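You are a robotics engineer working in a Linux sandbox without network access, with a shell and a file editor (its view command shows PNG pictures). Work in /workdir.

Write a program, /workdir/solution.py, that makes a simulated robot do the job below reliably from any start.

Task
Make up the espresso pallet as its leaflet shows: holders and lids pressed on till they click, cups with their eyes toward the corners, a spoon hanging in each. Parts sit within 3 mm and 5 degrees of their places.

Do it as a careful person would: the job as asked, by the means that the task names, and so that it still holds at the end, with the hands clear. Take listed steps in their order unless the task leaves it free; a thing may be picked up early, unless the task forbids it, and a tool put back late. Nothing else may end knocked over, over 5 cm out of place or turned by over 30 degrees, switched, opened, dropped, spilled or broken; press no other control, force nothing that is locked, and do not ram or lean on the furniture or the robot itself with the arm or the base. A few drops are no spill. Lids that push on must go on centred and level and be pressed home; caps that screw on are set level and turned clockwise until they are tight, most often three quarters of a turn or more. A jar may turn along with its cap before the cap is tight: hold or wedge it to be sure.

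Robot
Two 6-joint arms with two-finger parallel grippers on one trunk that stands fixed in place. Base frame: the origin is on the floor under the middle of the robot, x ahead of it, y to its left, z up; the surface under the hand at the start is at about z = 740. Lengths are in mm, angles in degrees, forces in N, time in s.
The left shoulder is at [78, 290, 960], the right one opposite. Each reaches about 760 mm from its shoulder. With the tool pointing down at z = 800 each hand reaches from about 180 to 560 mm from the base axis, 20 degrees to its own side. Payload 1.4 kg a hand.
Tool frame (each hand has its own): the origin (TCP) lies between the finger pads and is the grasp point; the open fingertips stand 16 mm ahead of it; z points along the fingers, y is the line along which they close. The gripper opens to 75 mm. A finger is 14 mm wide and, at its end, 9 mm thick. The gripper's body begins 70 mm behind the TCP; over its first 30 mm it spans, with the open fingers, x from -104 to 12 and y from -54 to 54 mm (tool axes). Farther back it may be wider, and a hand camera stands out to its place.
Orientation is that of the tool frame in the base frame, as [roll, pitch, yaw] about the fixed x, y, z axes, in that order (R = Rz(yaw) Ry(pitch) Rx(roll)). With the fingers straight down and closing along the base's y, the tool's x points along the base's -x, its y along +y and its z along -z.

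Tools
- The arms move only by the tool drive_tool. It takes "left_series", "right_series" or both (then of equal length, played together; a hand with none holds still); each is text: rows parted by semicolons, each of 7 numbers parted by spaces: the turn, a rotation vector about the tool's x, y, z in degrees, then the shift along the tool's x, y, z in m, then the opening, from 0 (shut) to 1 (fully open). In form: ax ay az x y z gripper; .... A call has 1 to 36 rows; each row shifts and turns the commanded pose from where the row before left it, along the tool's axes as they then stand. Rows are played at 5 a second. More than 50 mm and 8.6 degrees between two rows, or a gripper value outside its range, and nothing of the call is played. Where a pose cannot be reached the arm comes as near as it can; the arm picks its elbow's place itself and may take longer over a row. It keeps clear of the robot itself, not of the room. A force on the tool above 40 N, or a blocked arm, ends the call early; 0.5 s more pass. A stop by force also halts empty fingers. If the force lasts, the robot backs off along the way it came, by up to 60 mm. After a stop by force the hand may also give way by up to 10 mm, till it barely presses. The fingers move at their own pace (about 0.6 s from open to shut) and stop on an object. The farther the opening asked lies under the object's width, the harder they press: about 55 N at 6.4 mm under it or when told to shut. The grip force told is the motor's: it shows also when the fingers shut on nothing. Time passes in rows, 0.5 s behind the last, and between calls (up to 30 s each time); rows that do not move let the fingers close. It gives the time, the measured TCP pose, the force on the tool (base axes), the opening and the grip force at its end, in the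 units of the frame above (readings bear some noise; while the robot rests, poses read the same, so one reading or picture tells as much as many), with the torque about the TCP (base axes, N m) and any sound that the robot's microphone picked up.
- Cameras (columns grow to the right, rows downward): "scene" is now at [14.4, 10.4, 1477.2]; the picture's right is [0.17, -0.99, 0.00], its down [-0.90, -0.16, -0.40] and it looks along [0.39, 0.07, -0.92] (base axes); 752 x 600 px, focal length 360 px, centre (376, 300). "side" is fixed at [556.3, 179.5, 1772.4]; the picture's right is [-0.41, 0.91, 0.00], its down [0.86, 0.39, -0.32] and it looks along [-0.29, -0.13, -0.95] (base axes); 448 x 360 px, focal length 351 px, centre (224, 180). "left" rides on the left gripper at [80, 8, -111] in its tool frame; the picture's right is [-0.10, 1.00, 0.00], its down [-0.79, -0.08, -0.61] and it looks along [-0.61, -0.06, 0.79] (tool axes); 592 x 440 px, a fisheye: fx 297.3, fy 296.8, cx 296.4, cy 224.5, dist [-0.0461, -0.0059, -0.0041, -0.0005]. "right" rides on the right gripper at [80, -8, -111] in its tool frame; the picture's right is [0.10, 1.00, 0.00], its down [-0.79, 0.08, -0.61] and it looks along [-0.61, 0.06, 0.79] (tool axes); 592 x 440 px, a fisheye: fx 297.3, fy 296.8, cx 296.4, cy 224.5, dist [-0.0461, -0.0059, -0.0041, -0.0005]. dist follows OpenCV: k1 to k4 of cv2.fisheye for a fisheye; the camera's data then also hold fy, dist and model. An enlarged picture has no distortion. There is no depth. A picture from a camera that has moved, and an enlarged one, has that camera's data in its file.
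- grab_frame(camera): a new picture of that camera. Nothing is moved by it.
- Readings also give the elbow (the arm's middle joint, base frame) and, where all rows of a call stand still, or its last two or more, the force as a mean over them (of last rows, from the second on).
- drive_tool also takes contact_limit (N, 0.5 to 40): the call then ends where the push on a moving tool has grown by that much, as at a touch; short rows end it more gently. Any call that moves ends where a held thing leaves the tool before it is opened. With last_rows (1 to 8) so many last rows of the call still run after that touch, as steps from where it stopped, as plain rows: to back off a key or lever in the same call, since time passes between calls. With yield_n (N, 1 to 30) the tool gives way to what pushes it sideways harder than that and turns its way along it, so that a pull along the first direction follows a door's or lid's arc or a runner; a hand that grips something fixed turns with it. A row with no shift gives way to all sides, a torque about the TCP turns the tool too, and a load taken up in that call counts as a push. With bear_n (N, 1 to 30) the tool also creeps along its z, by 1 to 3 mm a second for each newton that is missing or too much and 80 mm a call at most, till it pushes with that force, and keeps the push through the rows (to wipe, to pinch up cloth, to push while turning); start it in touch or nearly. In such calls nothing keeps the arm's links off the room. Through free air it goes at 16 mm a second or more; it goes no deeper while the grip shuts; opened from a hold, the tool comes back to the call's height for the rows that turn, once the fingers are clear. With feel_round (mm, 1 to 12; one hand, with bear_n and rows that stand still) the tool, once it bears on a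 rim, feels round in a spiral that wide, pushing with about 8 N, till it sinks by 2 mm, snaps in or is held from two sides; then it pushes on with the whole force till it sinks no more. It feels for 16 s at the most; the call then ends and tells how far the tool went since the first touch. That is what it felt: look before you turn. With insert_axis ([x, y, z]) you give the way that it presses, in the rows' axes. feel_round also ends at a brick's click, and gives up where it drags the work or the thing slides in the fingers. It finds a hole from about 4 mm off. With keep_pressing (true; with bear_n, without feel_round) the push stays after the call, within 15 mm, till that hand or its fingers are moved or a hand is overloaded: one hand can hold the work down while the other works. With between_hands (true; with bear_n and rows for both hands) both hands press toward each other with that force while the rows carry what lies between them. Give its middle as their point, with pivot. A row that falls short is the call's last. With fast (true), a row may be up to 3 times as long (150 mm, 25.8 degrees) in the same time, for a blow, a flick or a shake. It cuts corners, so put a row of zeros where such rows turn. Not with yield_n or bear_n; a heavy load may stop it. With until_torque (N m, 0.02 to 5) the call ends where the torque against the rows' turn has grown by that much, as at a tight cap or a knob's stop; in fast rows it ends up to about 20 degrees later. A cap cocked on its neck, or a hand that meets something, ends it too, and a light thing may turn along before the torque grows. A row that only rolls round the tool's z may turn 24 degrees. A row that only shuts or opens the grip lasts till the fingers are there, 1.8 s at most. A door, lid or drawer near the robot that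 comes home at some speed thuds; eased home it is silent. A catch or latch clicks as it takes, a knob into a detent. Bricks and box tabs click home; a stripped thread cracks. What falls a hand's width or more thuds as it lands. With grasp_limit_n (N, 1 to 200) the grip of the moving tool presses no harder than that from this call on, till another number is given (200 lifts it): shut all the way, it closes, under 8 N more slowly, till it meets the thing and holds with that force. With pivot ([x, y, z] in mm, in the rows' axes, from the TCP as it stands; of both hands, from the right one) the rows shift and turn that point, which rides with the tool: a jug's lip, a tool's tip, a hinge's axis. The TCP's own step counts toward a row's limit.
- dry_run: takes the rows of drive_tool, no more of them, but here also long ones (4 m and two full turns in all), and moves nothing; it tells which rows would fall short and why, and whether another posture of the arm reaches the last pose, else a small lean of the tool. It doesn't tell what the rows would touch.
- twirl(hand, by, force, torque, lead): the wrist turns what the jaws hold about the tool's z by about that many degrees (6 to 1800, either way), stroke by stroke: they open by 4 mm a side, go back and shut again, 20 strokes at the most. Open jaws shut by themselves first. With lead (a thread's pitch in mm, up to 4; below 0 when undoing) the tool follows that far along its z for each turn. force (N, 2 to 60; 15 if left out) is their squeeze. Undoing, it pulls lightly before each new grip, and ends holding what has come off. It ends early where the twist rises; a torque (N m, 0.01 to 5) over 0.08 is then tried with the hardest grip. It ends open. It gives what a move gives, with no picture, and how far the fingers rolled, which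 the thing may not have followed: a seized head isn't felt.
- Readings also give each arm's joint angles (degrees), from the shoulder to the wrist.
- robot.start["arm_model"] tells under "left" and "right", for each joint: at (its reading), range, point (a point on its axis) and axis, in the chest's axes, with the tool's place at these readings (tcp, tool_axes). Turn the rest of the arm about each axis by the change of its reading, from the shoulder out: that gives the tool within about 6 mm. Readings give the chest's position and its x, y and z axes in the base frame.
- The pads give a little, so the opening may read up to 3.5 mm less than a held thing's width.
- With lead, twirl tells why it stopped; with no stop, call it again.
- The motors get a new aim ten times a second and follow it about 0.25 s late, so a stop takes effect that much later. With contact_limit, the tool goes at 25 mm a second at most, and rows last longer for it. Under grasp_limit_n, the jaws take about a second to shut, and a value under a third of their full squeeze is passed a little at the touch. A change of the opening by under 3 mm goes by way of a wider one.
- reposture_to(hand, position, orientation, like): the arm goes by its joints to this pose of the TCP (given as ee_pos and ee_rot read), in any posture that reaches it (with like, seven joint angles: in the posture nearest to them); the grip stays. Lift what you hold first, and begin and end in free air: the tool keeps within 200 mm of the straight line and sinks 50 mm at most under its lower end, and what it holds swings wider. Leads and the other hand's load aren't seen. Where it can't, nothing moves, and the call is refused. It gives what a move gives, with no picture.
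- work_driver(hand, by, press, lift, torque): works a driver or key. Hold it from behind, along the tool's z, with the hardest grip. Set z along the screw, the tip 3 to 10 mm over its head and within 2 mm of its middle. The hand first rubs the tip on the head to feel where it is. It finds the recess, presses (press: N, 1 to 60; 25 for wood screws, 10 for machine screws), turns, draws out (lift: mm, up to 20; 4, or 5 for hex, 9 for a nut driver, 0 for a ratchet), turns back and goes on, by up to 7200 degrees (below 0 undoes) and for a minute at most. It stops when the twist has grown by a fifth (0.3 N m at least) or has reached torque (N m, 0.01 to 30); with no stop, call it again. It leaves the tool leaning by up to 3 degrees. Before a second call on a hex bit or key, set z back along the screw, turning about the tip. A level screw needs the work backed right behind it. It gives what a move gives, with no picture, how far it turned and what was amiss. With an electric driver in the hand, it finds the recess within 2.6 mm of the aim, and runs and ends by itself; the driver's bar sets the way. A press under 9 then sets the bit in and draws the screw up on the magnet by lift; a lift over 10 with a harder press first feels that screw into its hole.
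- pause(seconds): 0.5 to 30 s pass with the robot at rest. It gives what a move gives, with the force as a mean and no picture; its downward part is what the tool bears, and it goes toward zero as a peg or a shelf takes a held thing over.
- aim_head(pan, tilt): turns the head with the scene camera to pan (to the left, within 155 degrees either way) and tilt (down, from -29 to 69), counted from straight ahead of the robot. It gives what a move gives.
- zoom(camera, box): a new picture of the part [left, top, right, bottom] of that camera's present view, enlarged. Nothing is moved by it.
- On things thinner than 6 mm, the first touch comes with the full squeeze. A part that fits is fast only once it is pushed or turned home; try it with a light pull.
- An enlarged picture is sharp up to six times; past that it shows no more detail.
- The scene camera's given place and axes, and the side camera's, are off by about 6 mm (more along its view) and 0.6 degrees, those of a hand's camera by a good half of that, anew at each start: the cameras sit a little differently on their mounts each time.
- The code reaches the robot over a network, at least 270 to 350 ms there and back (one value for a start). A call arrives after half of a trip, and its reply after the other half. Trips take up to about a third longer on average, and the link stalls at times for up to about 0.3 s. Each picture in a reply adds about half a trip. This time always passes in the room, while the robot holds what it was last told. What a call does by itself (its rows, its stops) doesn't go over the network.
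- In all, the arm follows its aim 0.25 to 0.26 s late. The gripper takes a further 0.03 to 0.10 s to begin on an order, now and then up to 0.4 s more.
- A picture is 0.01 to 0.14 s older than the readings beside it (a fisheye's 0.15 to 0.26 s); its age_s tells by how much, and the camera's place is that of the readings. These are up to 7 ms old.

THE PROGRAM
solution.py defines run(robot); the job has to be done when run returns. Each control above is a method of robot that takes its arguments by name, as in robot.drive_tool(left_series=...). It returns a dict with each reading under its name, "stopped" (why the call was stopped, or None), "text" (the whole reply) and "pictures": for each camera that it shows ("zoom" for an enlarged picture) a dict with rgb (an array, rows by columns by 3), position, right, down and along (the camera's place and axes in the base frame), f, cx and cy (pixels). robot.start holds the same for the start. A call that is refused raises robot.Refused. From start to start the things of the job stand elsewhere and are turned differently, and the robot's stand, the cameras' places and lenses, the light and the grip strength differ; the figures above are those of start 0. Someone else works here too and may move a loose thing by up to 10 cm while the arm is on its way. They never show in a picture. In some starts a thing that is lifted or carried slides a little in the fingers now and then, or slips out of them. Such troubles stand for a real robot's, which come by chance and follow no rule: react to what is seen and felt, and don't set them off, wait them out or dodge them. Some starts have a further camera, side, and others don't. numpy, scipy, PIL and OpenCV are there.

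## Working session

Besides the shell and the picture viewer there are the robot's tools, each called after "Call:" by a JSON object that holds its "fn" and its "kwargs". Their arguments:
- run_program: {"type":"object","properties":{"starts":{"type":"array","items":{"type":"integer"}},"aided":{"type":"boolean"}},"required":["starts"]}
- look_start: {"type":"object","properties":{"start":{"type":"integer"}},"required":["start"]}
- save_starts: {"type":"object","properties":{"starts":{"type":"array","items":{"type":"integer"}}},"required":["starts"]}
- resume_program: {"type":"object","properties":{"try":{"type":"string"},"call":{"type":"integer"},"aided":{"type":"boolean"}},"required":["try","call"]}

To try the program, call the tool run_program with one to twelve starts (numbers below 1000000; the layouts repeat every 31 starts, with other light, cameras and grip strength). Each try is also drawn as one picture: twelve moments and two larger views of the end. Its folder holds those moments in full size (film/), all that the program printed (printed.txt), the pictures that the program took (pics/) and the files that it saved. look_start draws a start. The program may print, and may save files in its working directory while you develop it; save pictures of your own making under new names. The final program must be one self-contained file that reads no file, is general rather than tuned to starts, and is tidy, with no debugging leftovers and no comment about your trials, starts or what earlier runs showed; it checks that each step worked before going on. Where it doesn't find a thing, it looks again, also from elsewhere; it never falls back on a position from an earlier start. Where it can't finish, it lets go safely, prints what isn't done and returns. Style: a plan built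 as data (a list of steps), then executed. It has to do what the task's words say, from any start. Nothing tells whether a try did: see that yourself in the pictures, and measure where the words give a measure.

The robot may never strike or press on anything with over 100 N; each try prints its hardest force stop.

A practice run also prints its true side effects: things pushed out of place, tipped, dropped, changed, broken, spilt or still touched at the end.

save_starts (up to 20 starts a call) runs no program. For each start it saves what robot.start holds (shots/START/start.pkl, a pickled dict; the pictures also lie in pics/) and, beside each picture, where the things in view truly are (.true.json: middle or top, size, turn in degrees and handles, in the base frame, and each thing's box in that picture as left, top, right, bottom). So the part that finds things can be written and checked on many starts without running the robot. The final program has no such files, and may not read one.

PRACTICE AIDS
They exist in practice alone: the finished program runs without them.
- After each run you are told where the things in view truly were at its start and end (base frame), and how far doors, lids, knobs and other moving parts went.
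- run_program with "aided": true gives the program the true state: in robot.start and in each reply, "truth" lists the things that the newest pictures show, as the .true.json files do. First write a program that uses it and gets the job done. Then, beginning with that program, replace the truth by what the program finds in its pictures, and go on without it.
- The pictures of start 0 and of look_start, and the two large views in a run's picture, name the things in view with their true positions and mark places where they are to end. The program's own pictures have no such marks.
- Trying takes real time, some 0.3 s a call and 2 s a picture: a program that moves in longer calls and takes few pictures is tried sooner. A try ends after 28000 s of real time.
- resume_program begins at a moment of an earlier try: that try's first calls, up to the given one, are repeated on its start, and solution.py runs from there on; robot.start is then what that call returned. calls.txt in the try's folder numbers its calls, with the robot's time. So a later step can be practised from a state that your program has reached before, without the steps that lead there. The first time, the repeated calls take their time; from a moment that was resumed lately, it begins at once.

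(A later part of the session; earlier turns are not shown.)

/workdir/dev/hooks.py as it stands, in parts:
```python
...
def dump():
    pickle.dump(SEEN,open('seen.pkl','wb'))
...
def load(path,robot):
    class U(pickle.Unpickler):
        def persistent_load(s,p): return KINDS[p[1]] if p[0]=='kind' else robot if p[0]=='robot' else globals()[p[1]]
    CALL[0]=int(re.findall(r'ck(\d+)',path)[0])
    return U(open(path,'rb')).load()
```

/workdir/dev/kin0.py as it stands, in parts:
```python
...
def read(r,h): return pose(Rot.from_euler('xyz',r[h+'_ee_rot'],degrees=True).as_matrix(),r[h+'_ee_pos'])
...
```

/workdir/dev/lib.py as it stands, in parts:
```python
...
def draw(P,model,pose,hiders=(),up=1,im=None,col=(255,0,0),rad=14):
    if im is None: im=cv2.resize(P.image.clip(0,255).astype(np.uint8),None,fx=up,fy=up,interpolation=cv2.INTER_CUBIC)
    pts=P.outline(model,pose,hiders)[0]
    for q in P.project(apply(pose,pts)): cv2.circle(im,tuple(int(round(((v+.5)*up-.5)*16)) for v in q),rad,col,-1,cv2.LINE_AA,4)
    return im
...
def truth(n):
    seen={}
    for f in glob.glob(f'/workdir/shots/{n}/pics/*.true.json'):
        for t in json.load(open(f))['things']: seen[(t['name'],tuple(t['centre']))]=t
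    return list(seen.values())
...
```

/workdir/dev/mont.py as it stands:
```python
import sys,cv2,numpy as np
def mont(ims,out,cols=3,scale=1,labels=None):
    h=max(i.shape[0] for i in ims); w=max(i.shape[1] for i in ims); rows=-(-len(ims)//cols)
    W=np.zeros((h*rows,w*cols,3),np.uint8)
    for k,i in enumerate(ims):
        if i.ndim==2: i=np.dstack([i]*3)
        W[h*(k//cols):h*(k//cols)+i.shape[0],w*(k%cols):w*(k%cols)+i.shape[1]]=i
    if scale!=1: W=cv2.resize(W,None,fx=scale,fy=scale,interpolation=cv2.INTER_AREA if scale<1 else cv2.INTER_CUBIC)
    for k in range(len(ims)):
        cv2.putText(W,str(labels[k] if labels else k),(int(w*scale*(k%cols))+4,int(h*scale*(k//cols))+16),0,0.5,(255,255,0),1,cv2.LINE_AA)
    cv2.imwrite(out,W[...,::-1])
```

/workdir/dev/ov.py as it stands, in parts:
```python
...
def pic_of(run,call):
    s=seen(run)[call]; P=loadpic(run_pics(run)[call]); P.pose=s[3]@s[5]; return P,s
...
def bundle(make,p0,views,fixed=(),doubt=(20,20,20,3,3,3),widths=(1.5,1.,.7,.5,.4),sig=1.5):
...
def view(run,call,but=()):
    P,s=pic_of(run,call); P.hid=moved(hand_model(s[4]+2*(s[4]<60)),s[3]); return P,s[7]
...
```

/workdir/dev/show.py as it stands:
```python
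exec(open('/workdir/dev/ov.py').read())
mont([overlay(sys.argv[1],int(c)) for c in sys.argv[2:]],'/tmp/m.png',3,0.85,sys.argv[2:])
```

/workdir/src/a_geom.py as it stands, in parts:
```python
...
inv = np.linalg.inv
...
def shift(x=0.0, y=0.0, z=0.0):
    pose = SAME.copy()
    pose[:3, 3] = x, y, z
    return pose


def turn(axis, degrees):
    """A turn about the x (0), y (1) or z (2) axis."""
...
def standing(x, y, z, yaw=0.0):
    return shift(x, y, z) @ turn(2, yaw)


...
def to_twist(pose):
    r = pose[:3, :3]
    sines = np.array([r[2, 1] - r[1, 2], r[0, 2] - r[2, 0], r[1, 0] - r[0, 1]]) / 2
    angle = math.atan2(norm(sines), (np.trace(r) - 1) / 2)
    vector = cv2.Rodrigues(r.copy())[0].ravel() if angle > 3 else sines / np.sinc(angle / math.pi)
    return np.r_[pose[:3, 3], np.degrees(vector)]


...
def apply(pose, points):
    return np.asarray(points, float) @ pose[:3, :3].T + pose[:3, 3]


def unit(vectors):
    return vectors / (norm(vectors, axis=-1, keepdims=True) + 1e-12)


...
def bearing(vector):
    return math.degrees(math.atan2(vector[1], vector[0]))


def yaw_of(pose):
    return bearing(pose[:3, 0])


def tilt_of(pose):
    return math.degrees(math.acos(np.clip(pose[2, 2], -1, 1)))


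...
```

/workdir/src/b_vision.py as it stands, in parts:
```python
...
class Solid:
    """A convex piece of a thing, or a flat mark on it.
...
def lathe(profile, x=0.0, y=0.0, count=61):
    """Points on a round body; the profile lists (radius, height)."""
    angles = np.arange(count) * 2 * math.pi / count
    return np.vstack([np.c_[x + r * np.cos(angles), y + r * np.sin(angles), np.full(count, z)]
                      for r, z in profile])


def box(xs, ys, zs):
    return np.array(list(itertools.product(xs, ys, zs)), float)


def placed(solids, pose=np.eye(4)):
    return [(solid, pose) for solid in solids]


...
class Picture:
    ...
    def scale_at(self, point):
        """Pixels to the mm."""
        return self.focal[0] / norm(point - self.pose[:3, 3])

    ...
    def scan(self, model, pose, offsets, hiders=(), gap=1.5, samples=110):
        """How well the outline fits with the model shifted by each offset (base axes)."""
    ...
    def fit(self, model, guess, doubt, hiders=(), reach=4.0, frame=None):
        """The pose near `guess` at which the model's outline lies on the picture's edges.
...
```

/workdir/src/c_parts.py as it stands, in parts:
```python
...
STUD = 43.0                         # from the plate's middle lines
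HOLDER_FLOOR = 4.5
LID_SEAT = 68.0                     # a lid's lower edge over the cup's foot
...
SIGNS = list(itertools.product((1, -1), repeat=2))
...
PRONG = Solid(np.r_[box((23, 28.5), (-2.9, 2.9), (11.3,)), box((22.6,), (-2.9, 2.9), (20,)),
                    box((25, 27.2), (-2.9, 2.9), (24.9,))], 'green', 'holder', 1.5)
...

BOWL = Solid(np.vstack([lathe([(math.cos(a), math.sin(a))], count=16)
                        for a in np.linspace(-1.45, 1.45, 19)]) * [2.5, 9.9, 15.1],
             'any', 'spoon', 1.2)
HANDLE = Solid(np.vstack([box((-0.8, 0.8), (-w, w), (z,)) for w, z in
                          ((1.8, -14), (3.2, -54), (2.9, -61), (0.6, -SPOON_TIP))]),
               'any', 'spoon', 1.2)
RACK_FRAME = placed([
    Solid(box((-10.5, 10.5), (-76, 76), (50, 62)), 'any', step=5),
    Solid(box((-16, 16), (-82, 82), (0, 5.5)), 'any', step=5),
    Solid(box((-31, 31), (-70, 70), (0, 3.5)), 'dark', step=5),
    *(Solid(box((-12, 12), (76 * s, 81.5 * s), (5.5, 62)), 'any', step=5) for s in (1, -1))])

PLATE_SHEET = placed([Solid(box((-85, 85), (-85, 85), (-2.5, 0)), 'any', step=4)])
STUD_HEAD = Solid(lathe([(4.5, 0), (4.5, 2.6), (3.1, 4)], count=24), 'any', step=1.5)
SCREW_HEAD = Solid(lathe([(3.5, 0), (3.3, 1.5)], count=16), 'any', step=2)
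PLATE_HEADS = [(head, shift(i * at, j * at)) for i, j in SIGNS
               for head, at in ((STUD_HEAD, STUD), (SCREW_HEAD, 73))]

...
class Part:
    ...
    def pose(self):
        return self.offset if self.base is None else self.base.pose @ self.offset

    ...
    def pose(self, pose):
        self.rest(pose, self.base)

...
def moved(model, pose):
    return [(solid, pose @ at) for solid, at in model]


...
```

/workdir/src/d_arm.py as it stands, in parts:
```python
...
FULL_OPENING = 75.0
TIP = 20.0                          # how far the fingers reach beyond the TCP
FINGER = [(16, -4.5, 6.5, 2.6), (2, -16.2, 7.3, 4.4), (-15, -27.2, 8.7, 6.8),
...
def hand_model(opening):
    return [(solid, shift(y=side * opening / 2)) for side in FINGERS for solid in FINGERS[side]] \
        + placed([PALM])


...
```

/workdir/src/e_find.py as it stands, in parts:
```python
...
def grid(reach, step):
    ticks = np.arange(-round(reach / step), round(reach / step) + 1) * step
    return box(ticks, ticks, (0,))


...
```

View /tmp/m.png

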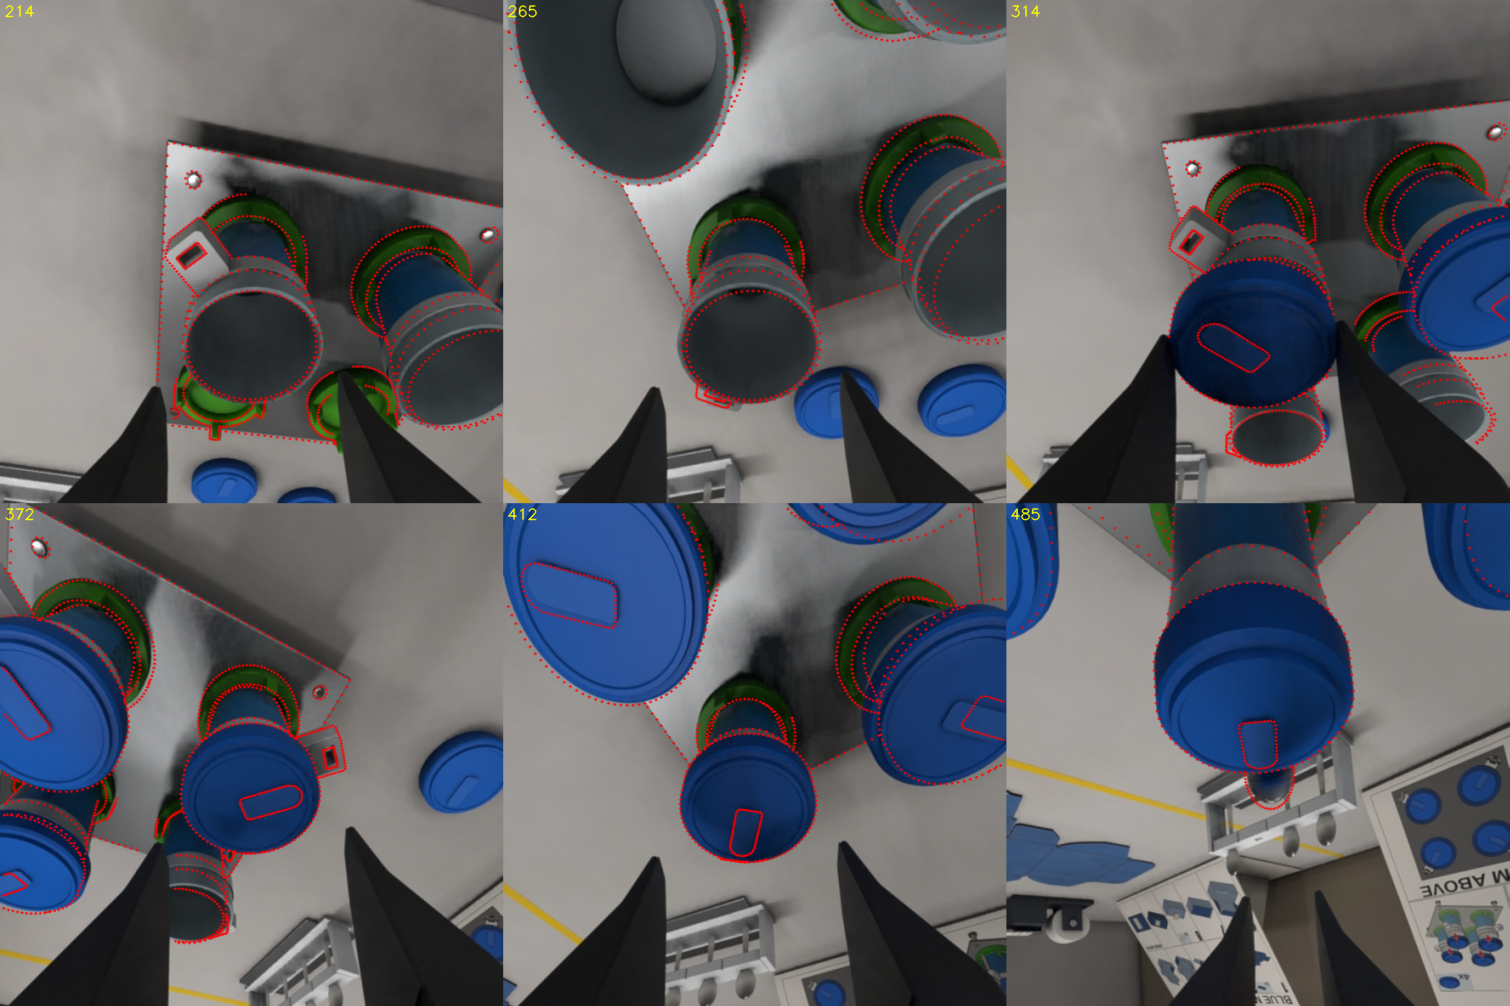

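```bash
cd /workdir && cat > /tmp/asm.py <<'E'
exec(open('dev/ov.py').read())
run='013_start3'
calls=[73,100,129,160,187,214,239,265,298,333,372,412]
V=[]
for c in calls:
    P,s=pic_of(run,c); P.hid=moved(hand_model(s[4]+2*(s[4]<60)),s[3])
    pl=s[7]; items=[]
    for nm,p in s[8]:
        l=inv(pl)@p
        if nm in('holder','cup','lid') and abs(l[:2,3]).max()<70: items.append((nm,(int(np.sign(l[0,3])),int(np.sign(l[1,3]))),yaw_of(l)))
    V.append((P,pl,tuple(items)))
CK=[(-1,1),(-1,-1),(1,1),(1,-1)]
@functools.lru_cache(64)
def shapes(items):
    p=dict(items); hs,cs,ls=p['hs']/28.5,p['cs']/25.5,p['ls']/29
    S=lambda pts,s,zs=1:np.asarray(pts)*[s,s,zs]
    hold=placed([Solid(lathe([(p['hs'],0),(p['hs'],p['hh'])]),'green','holder'),Solid(lathe([(p['hi'],p['hh']+.3)]),'any','holder',flat=True)])+[(Solid(S(PRONG.points,hs),'green','holder',1.5),turn(2,90*k)) for k in range(4)]
    cup=placed([Solid(lathe([(p['r0'],4),(p['r1'],p['z1'])]),'blue'),Solid(lathe([(p['b0'],p['z1']),(p['b1'],p['z2'])]),'any',step=2),Solid(lathe([(p['c0'],p['z2']),(p['cs'],p['H']-.3),(p['cs']-.3,p['H'])]),'any',step=2),Solid(lathe([(p['ri'],p['H']+.1)]),'dark',flat=True),
     Solid(np.r_[box((22,p['e']-1),(-p['w'],p['w']),(p['z1'],p['z2'])),box((p['e'],),(1-p['w'],p['w']-1),(p['z1'],p['z2']))],'any',step=1),Solid(box((p['s0'],p['s1']),(-p['sw'],p['sw']),(p['z2']+.1,)),'dark',step=.6,flat=True)])
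    tab=S(np.r_[lathe([(2.2,15.6)],-1.63,2.64,12),lathe([(2.2,15.6)],-1.63,-2.64,12),lathe([(4.46,15.6)],16.07,.38,24),lathe([(4.46,15.6)],16.07,-.38,24)],ls,ls)
    lid=placed([Solid(lathe([(p['l0'],0),(p['ls'],p['lh']),(p['l2'],p['lh2'])]),'blue','lid'),Solid(lathe([(25.6*ls,11),(25.6*ls,14.5*ls)]),'blue','lid'),Solid(tab,'light','lid',1,flat=True)])
    st=Solid(lathe([(5,0),(5,3),(3.76,4)],count=24),'any',step=1.); sc=Solid(lathe([(3.2,0),(3,1.6)],count=24),'any',step=1.)
    pl=placed([Solid(box((-p['P'],p['P']),(-p['P'],p['P']),(-.5,0)),'any',step=3)])+[(h,shift(i*a,j*a)) for i,j in SIGNS for h,a in ((st,43),(sc,p['ca']))]
    return dict(holder=hold,cup=cup,lid=lid,plate=pl)
def mk(p,items):
    sh=shapes(tuple((k,v) for k,v in p.items() if '_' not in k)); m=list(sh['plate'])
    for nm,c,yaw in items:
        k=CK.index(c); x,y=43*c[0],43*c[1]
        if nm=='holder': T=standing(x,y,0,p[f'h_a{k}'])
        elif nm=='cup': T=standing(x+p[f'c_x{k}'],y+p[f'c_y{k}'],p['c_z'],bearing(c)+p[f'c_a{k}'])
        else: T=standing(x+p[f'c_x{k}'],y+p[f'c_y{k}'],p['l_z'],bearing(c)+p[f'l_a{k}'])
        m+=moved(sh[nm],T)
    return m
p0=dict(hs=28.5,hh=11.4,hi=22.95,r0=19.47,r1=23.56,z1=52.75,b0=24.3,b1=25.27,z2=64.5,c0=24.34,cs=25.5,H=78,ri=23.7,e=41.4,w=7.8,s0=34,s1=38.5,sw=4.3,l0=29.5,ls=29.5,lh=10.7,l2=27.8,lh2=12.7,P=85,ca=72,c_z=5,l_z=72)
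for k in range(4): p0.update({f'h_a{k}':0,f'c_x{k}':0,f'c_y{k}':0,f'c_a{k}':9*(k==3),f'l_a{k}':5*(k==3)})
p,poses=bundle(mk,p0,V,fixed=('c_z',)+tuple(f'h_a{k}' for k in range(4)),doubt=(5,5,5,1,1,2),widths=(3,2.,1.2,.8,.5))
print(np.array([to_twist(inv(v[1])@q) for q,v in zip(poses,V)]))
mont([draw(V[i][0],mk(p,V[i][2]),poses[i],V[i][0].hid) for i in (3,5,7,9,10,11)],'/tmp/m.png',3,0.85)
pickle.dump((p,poses),open('/tmp/asm.pkl','wb'))
E
time python3 /tmp/asm.py
```

```text
hs=27.88(0.00) hh=11.50(0.02) hi=22.45(0.01) r0=20.10(0.03) r1=24.12(0.03) z1=51.76(0.02) b0=24.84(0.01) b1=25.88(0.01) z2=64.06(0.02) c0=25.88(0.01) cs=24.56(0.01) H=77.84(0.02) ri=24.36(0.01) e=42.41(0.01) w=7.85(0.01) s0=34.89(0.02) s1=39.57(0.01) sw=4.39(0.02) l0=29.38(0.01) ls=29.41(0.01) lh=11.29(0.03) l2=27.82(0.07) lh2=12.98(0.08) P=84.52(0.01) ca=71.98(0.01) l_z=73.02(0.03) c_x0=1.35(0.01) c_y0=-0.60(0.01) c_a0=0.06(0.03) l_a0=1.19(0.09) c_x1=1.24(0.01) c_y1=0.82(0.02) c_a1=-0.02(0.03) l_a1=1.42(0.09) c_x2=-0.38(0.01) c_y2=-1.29(0.01) c_a2=1.24(0.03) l_a2=3.03(0.14) c_x3=0.87(0.02) c_y3=1.15(0.02) c_a3=8.83(0.04) l_a3=4.63(0.24) med res 0.089
[[-1.34  0.6   2.04  0.59  0.31  0.12]
 [-0.29 -1.8   1.32 -0.59  0.28 -0.04]
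 [-0.3   1.07  3.08  0.4   0.88 -0.03]
 [-0.73 -1.18  0.92  1.14 -0.66  0.62]
 [-0.66  0.51 -0.    0.3  -0.24 -0.11]
 [-0.87 -0.71 -0.05 -0.12  0.06 -0.13]
 [ 0.68  0.83  0.54 -0.12 -0.39  0.09]
 [-1.39 -0.65  0.99  0.6  -0.81 -0.15]
 [-1.8   1.87  3.96  0.08  0.4  -0.16]
 [-1.03 -0.76  1.52  0.1  -0.73 -0.04]
 [-0.83  1.31  2.68 -0.12 -0.76  0.31]
 [-1.48 -0.35  0.62  1.1  -1.47 -0.24]]
real	2m6.849s
user	2m7.850s
sys	0m0.304s
```

View /tmp/m.png

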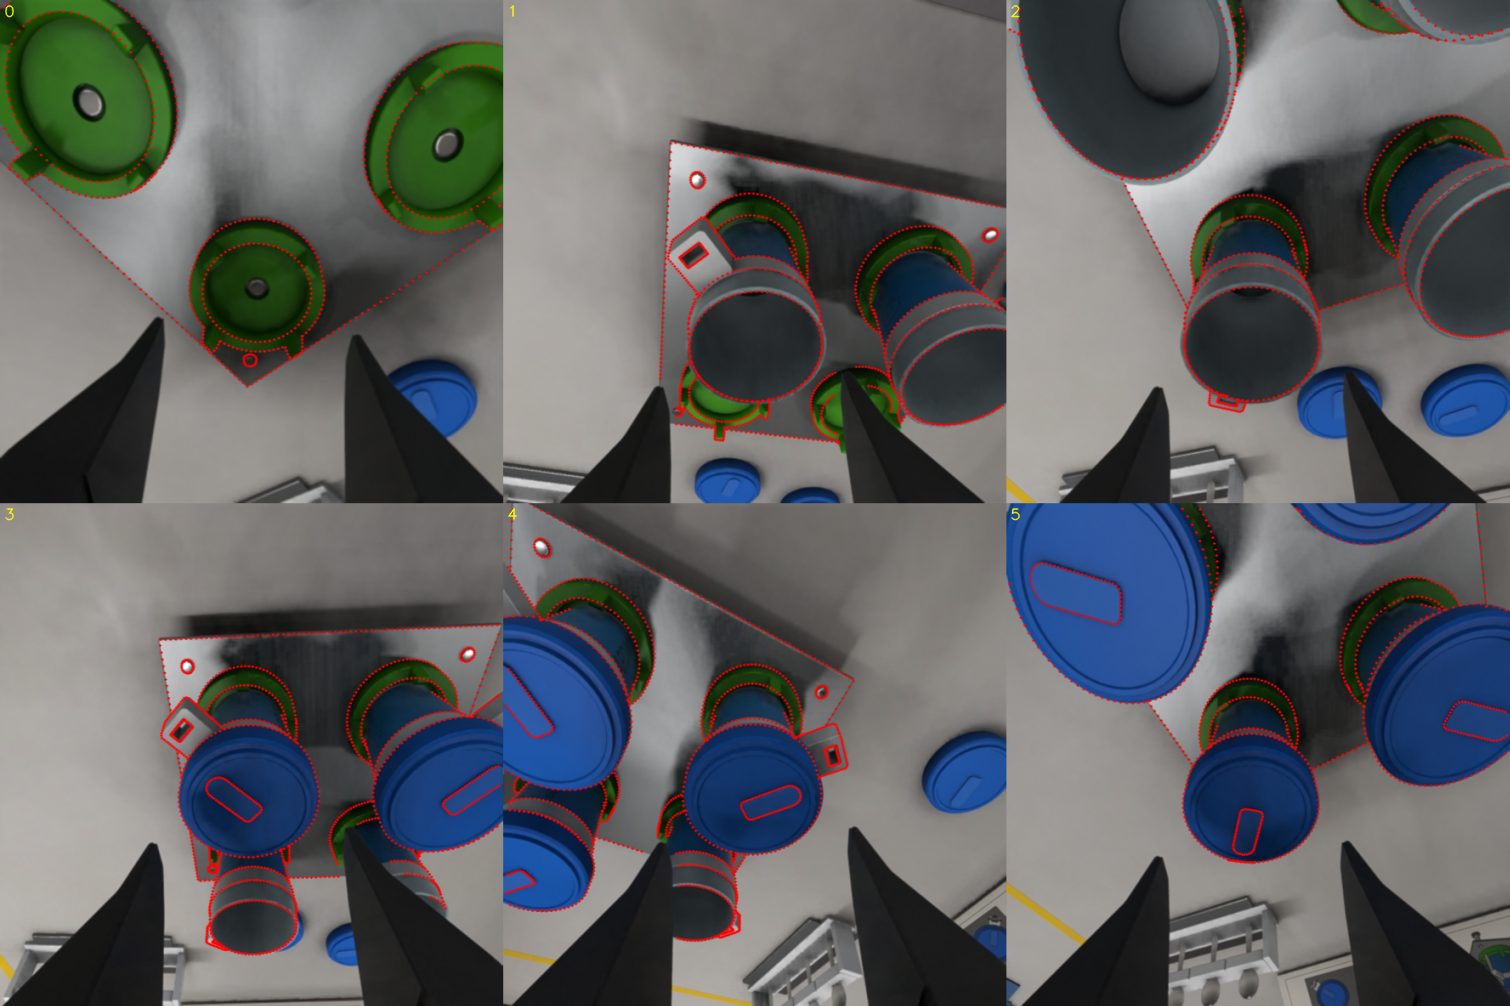

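```bash
cd /workdir && python3 - <<'E'
import re
s=open('src/c_parts.py').read()
a=s.index('HOLDER_FLOOR = 4.5'); b=s.index('BOWL = Solid')
s=s[:a]+'''HOLDER_FLOOR = 5.0
LID_SEAT = 67.5                     # a lid's lower edge over the cup's foot
EYE = shift(37.1, 0, 64.1)          # the mouth of the slot, in the cup's frame
HANG = 13.0                         # a hanging bowl's middle over the slot's mouth
SPOON_TIP = 67.5                    # under the bowl's middle
RACK_SLOTS = [shift(0, y, 62.0 + HANG) for y in (-57, -19, 19, 57)]
SIGNS = list(itertools.product((1, -1), repeat=2))

HOLDER_RING = placed([Solid(lathe([(28, 0), (28, 11.4)]), 'green', 'holder')])
HOLDER_LINES = placed([Solid(lathe([(22.55, 11.7)]), 'any', 'holder', flat=True),
                       Solid(lathe([(5.4, HOLDER_FLOOR - 0.4)]), 'any', 'holder', 1, flat=True)])
PRONG = Solid(np.r_[box((22.6, 28), (-2.85, 2.85), (11.3,)), box((22.2,), (-2.85, 2.85), (19.8,)),
                    box((24.6, 26.7), (-2.85, 2.85), (24.7,))], 'green', 'holder', 1.5)
PRONGS = [(PRONG, turn(2, 90 * k)) for k in range(4)]

CUP_BODY = placed([
    Solid(lathe([(19.9, 2), (24.05, 51.9)]), 'blue'),
    Solid(lathe([(24.8, 51.9), (25.8, 64.1)]), 'any', step=3),
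    Solid(lathe([(24.85, 64.1), (26, 77.7), (25.7, 78)]), 'any', step=3),
    Solid(lathe([(24.25, 78.1)]), 'dark', flat=True)])
CUP_EYE = placed([
    Solid(np.r_[box((22, 41.3), (-7.9, 7.9), (51.9, 64.1)), box((42.3,), (-6.9, 6.9), (51.9, 64.1))],
          'any', step=1.2),
    Solid(box((34.75, 39.45), (-4.4, 4.4), (64.2,)), 'dark', step=0.8, flat=True)])

LID_BODY = placed([Solid(lathe([(29.45, 0), (29.5, 11), (27.8, 12.9)]), 'blue', 'lid'),
                   Solid(lathe([(26, 11), (26, 14.7)]), 'blue', 'lid')])
LID_TAB = placed([Solid(np.vstack([lathe([(r, 15.8)], x, y * side, 16) for side in (1, -1)
                                   for r, x, y in ((2.2, -1.7, 2.7), (4.5, 16.4, 0.4))]),
                        'light', step=1, flat=True)])

'''+s[b:]
s=s.replace('''box((-85, 85), (-85, 85), (-2.5, 0)), 'any', step=4)''','''box((-84.6, 84.6), (-84.6, 84.6), (-0.5, 0)), 'any', step=4)''')
s=s.replace("lathe([(4.5, 0), (4.5, 2.6), (3.1, 4)], count=24)","lathe([(5, 0), (5, 3), (3.8, 4)], count=24)").replace("lathe([(3.5, 0), (3.3, 1.5)], count=16)","lathe([(3.2, 0), (3, 1.6)], count=16)").replace("(SCREW_HEAD, 73)","(SCREW_HEAD, 72)")
open('src/c_parts.py','w').write(s)
E
sed -i 's/^TIP = 20.0 /TIP = 17.5 /' src/d_arm.py
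python3 dev/show.py 013_start3 415 436 457 461 489 495 && cp /tmp/m.png /tmp/m1.png && python3 dev/show.py 013_start3 462 470 480 496 515 516
```

```text
(no output)
```

View /tmp/m1.png

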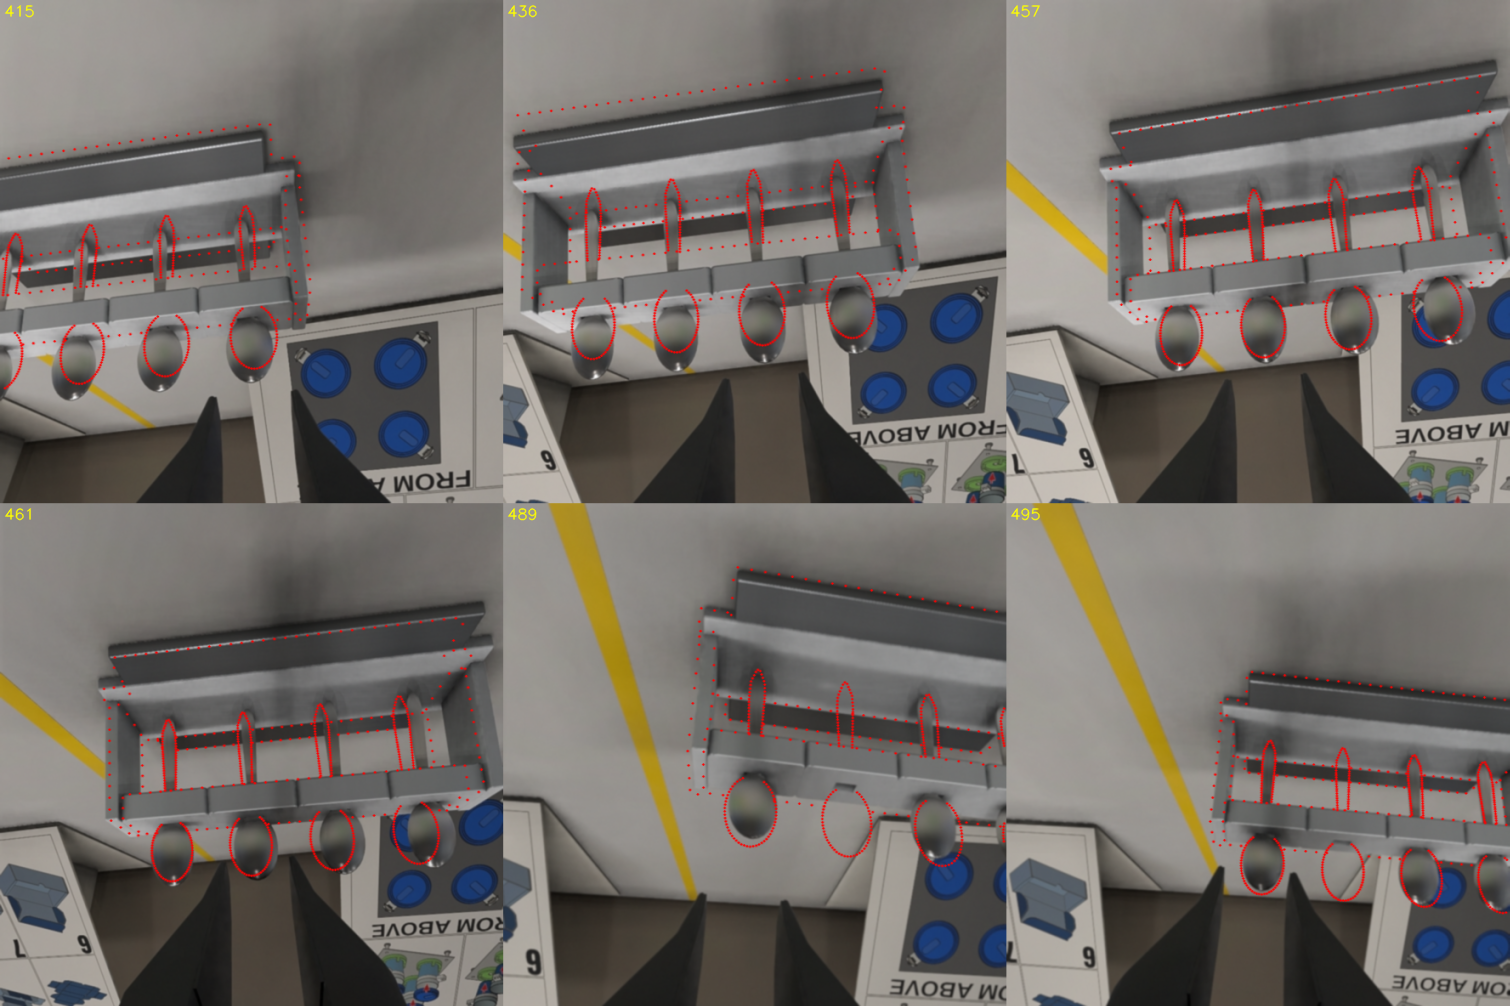

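View /tmp/m.png

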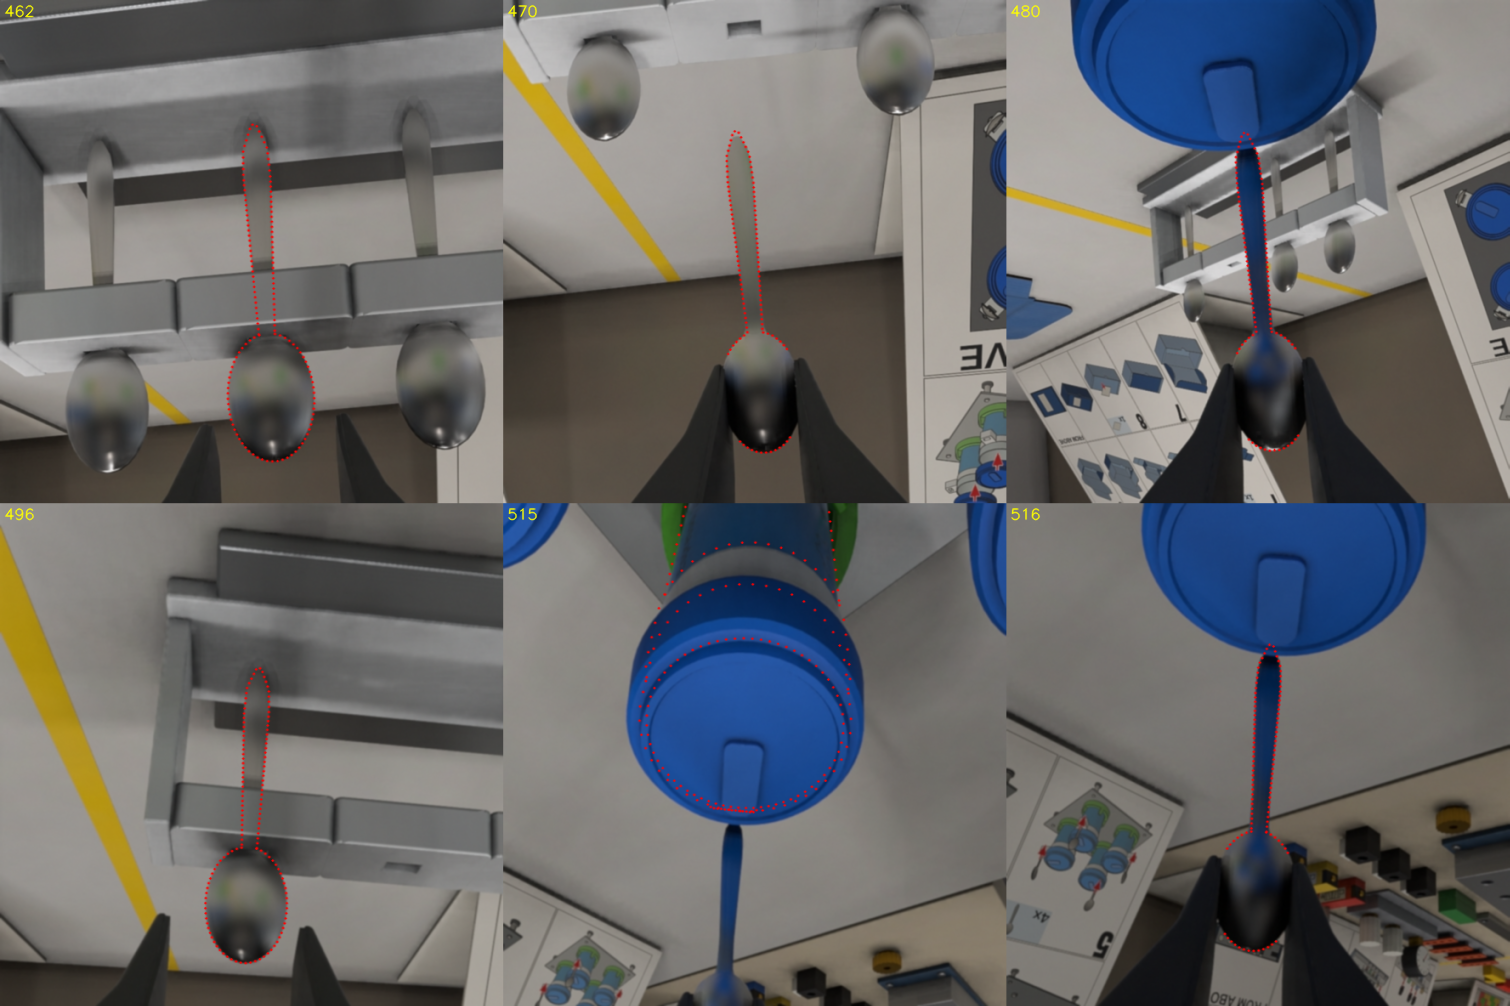

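```bash
cd /workdir && cat > /tmp/rk.py <<'E'
exec(open('dev/ov.py').read())
run='013_start3'
def across(P,model,guess,reach,hid,at):
    X=apply(guess,at); d=unit(X-P.pose[:3,3]); a=unit(np.cross(d,[0,0,1])); b=np.cross(d,a); step=max(1,reach/12)
    off=grid(reach,step)@np.array([a,b,d]); gap=max(1.5,.8*step*P.scale_at(X)); best=[]
    for dz in (-12,-6,0,6,12):
        for yaw in (-3,0,3):
            g=shift(*d*dz)@guess@turn(2,yaw); s=P.scan(model,g,off,hid,gap); best.append((s.max(),shift(*off[s.argmax()])@g))
    return max(best,key=lambda t:t[0])
V=[]
for c in (415,436,457,461,489,495):
    P,s=pic_of(run,c); P.hid=moved(hand_model(s[4]+2),s[3]); slots=tuple(i for i in range(4) if c<480 or i!=1)
    m=RACK_FRAME+[(so,RACK_SLOTS[i]) for i in slots for so in (BOWL,HANDLE)]
    sc,g=across(P,m,standing(547.2,-91.8,740,-4.3),20,P.hid,[0,0,50])
    fr=shift(*apply(g,[0,0,50]))
    for r in (5,3): f=P.fit(m,g,(8,8,8,2,2,3),P.hid,r,fr); g=f.pose
    print(c,round(sc,2),round(f.score,2),g[:3,3],yaw_of(g),tilt_of(g)); V.append((P,g,slots))
pickle.dump([v[1] for v in V],open('/tmp/rk.pkl','wb'))
mont([draw(v[0],RACK_FRAME+[(so,RACK_SLOTS[i]) for i in v[2] for so in (BOWL,HANDLE)],v[1],v[0].hid) for v in V],'/tmp/m.png',3,0.85)
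E
time python3 /tmp/rk.py; grep -n "spoon" runs/013_start3/printed.txt | head -5; python3 - <<'E'
exec(open('/workdir/dev/lib.py').read())
for n in range(12):
    T=truth(n); s=[t for t in T if 'spoon' in t['name']]; p=[t for t in T if 'plate' in t['name']][0]
    L=pickle.load(open(f'/workdir/mosaic/{n}.pkl','rb')); r=[q for nm,q in L if nm=='rack']
    print(n,p['centre'][:2],p['yaw'],'rack',r and (r[0][:2,3].round(),round(yaw_of(r[0]))),[(t['centre'][:2],t['yaw'],t['tilt']) for t in s][:4])
E
```

```text
415 0.55 0.82 [546.36 -94.99 748.46] -4.26170846560927 1.9839436986591052
436 0.6 0.83 [547.76 -93.31 748.87] -3.6650533366726976 2.024396570709795
457 0.61 0.8 [547.12 -93.07 749.41] -3.5406992340874055 2.0473386264092786
461 0.57 0.8 [546.57 -93.57 749.18] -3.4986465200733505 2.0506879022091713
489 0.5 0.67 [548.1  -96.37 739.17] -4.806812477265864 1.5911259920974503
495 0.57 0.78 [546.93 -95.71 740.  ] -4.9539729552764555 1.7473351064597622
0 [235.0, 50.0] -85.0 rack (array([ 478., -126.]), -11) [([488.0, -71.0], 170.0, 0), ([481.0, -108.0], 170.0, 0), ([474.0, -146.0], 170.0, 0), ([467.0, -183.0], 170.0, 0)]
1 [417.0, 87.0] 84.0 rack (array([ 519., -159.]), 11) [([504.0, -103.0], -169.0, 0), ([511.0, -141.0], -169.0, 0), ([519.0, -178.0], -169.0, 0), ([526.0, -215.0], -169.0, 0)]
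2 [415.0, 110.0] -90.0 rack (array([608., -87.]), 1) [([597.0, -26.0], -178.0, 0), ([598.0, -64.0], -178.0, 0), ([599.0, -102.0], -178.0, 0), ([600.0, -140.0], -178.0, 0)]
3 [315.0, 110.0] -90.0 rack (array([546., -92.]), -4) [([533.0, -30.0], 176.0, 0), ([530.0, -68.0], 176.0, 0), ([527.0, -106.0], 176.0, 0), ([524.0, -144.0], 176.0, 0)]
4 [423.0, 166.0] -88.0 rack (array([623., -49.]), 1) [([619.0, 5.0], -179.0, 0), ([619.0, -33.0], -179.0, 0), ([620.0, -71.0], -179.0, 0), ([621.0, -109.0], -179.0, 0)]
5 [442.0, -3.0] -135.0 rack (array([ 455., -284.]), -62) [([502.0, -253.0], 118.0, 0), ([468.0, -271.0], 118.0, 0), ([435.0, -288.0], 118.0, 0), ([401.0, -306.0], 118.0, 0)]
6 [383.0, 104.0] -93.0 rack (array([560., -89.]), -9) [([557.0, -29.0], 170.0, 0), ([551.0, -67.0], 170.0, 0), ([545.0, -104.0], 170.0, 0), ([538.0, -142.0], 170.0, 0)]
7 [309.0, 124.0] -90.0 rack (array([502., -97.]), 21) [([481.0, -31.0], -159.0, 0), ([494.0, -67.0], -159.0, 0), ([508.0, -102.0], -159.0, 0), ([521.0, -138.0], -159.0, 0)]
8 [403.0, 64.0] -90.0 rack (array([ 502., -133.]), -6) [([505.0, -76.0], 173.0, 0), ([500.0, -114.0], 173.0, 0), ([495.0, -152.0], 173.0, 0), ([490.0, -189.0], 173.0, 0)]
9 [295.0, 103.0] -95.0 rack (array([495., -99.]), -1) [([482.0, -42.0], 179.0, 0), ([481.0, -80.0], 179.0, 0), ([481.0, -118.0], 179.0, 0), ([480.0, -156.0], 179.0, 0)]
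10 [387.0, 55.0] -97.0 rack (array([ 639., -122.]), -7) [([638.0, -64.0], 174.0, 0), ([633.0, -102.0], 174.0, 0), ([629.0, -140.0], 174.0, 0), ([625.0, -177.0], 174.0, 0)]
11 [421.0, 95.0] -87.0 rack (array([ 587., -130.]), 11) [([574.0, -79.0], -169.0, 0), ([581.0, -116.0], -169.0, 0), ([589.0, -153.0], -169.0, 0), ([596.0, -190.0], -169.0, 0)]
real	0m4.535s
user	0m4.577s
sys	0m0.168s
```

View /tmp/m.png

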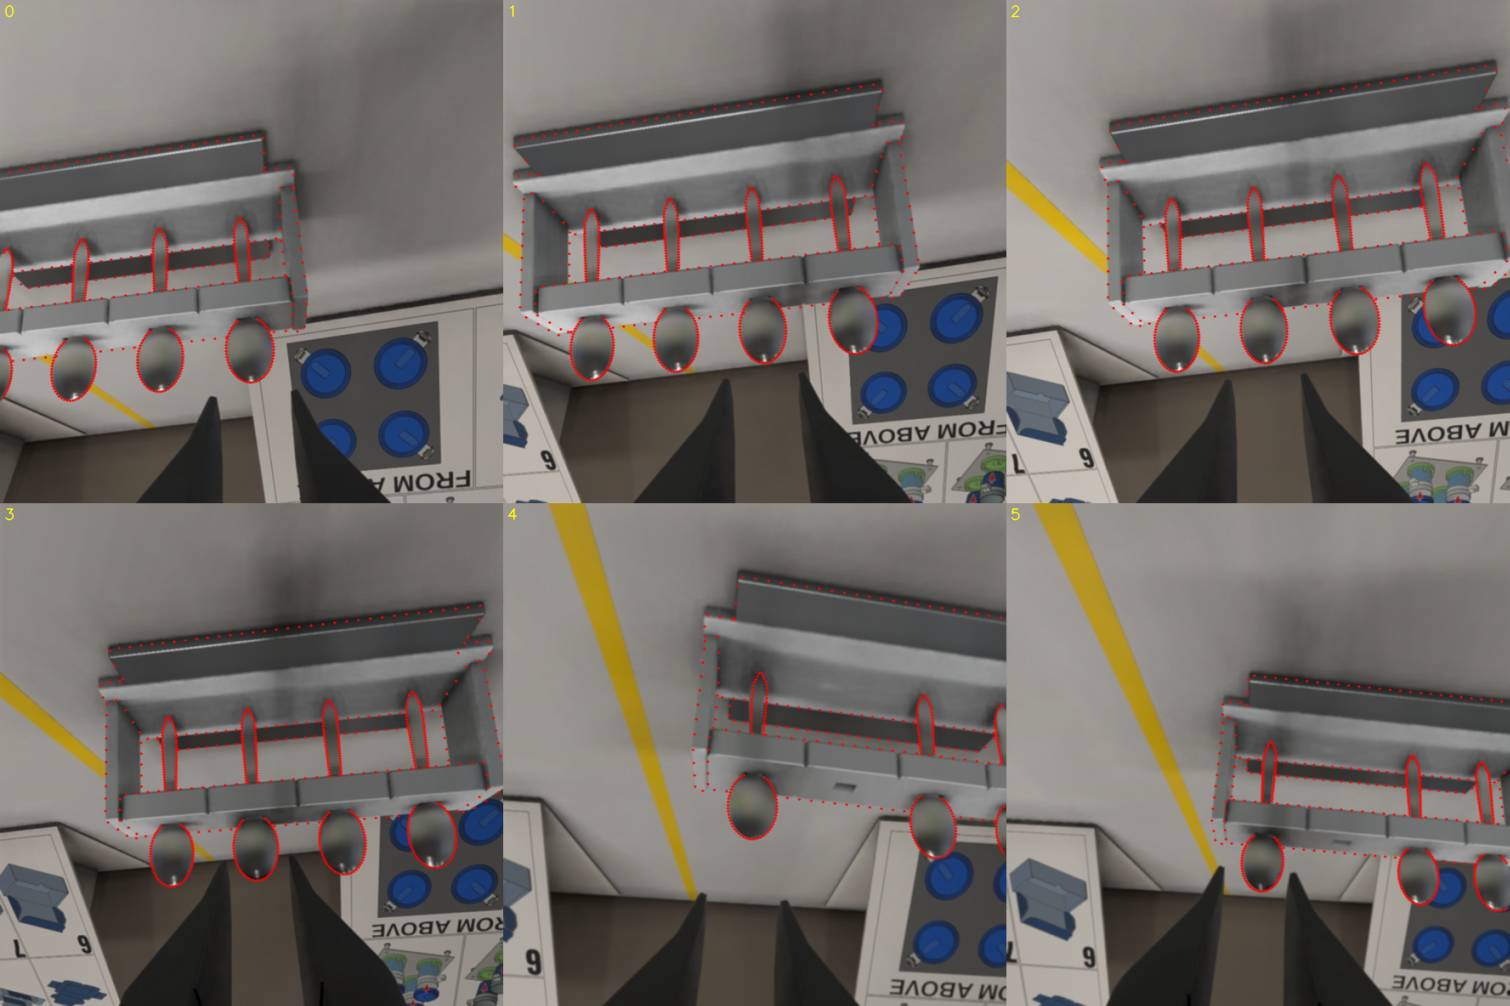

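```bash
cd /workdir && cat > /tmp/rk2.py <<'E'
exec(open('dev/ov.py').read())
run='013_start3'; G=pickle.load(open('/tmp/rk.pkl','rb'))
def spoon(p):
    b=Solid(np.vstack([lathe([(math.cos(a), math.sin(a))], count=24) for a in np.linspace(-1.5, 1.5, 31)]) * [2.5, p['bw'], p['bh']],'any','spoon',1.2)
    h=Solid(np.vstack([box((-0.8, 0.8), (-w, w), (z,)) for w, z in ((p['w0'], -14), (p['w1'], -50), (p['w2'], -57), (p['w3'], 4.5-p['L']), (p['w4'], -p['L']))]),'any','spoon',1.2)
    return b,h
sp=dict(bw=9.9,bh=15.1,w0=1.8,w1=3.1,w2=3.1,w3=2.3,w4=.6,L=67.5)
V=[]
for c,g in zip((415,436,457,461,489,495),G):
    P,s=pic_of(run,c); P.hid=moved(hand_model(s[4]+2),s[3]); V.append((P,g,tuple(i for i in range(4) if c<480 or i!=1)))
for c,k in ((462,3),(496,5)):
    P,s=pic_of(run,c); P.hid=moved(hand_model(s[4]+2),s[3]); V.append((P,G[k],V[k][2]))
def mk(p,slots):
    b,h=spoon(p)
    return placed([Solid(box((-p['tw'],p['tw']),(-76,76),(p['t0'],p['t1'])),'any',step=3),Solid(box((-p['bx'],p['bx']),(-p['by'],p['by']),(0,p['bz'])),'any',step=3),Solid(box((-p['fx'],p['fx']),(-p['fy'],p['fy']),(p['f0'],p['fz'])),'dark',step=3),
      *(Solid(box((-p['px'],p['px']),(p['p0']*s,p['p1']*s),(p['bz'],p['t1'])),'any',step=3) for s in (1,-1))])+[(so,shift(0,(-57,-19,19,57)[i],75.3)) for i in slots for so in (b,h)]
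p0=dict(sp,tw=10.5,t0=50,t1=62,bx=16,by=82,bz=5.5,fx=31,fy=70,f0=0,fz=3.5,px=12,p0=76,p1=81.5)
p,poses=bundle(mk,p0,V,doubt=(8,8,8,2,2,2),widths=(2,1.5,1.,.7,.5))
mont([draw(V[i][0],mk(p,V[i][2]),poses[i],V[i][0].hid) for i in (1,3,4,5,6,7)],'/tmp/m.png',3,0.85)
V=[view(run,c) for c in (470,474,505,509)]
p2,poses=bundle(lambda p:placed(spoon(p)),{k:p[k] for k in sp},V,fixed=('bw',),doubt=(2,2,2,1,1,1),widths=(1.,.7,.5,.4))
E
time python3 /tmp/rk2.py
```

```text
bw=9.81(0.01) bh=15.02(0.01) w0=1.61(0.03) w1=3.03(0.01) w2=3.17(0.02) w3=2.67(0.02) w4=0.83(0.03) L=66.94(0.04) tw=10.23(0.04) t0=50.17(0.03) t1=61.92(0.02) bx=17.93(0.03) by=81.84(0.04) bz=5.56(0.04) fx=31.61(0.04) fy=69.80(0.03) f0=-0.56(0.06) fz=4.71(0.05) px=11.57(0.03) p0=76.17(0.02) p1=81.86(0.02) med res 0.083
bh=15.09(0.09) w0=1.87(0.04) w1=3.07(0.03) w2=3.22(0.05) w3=2.82(0.06) w4=0.94(0.09) L=66.60(0.41) med res 0.03
real	0m22.316s
user	0m23.015s
sys	0m0.148s
```

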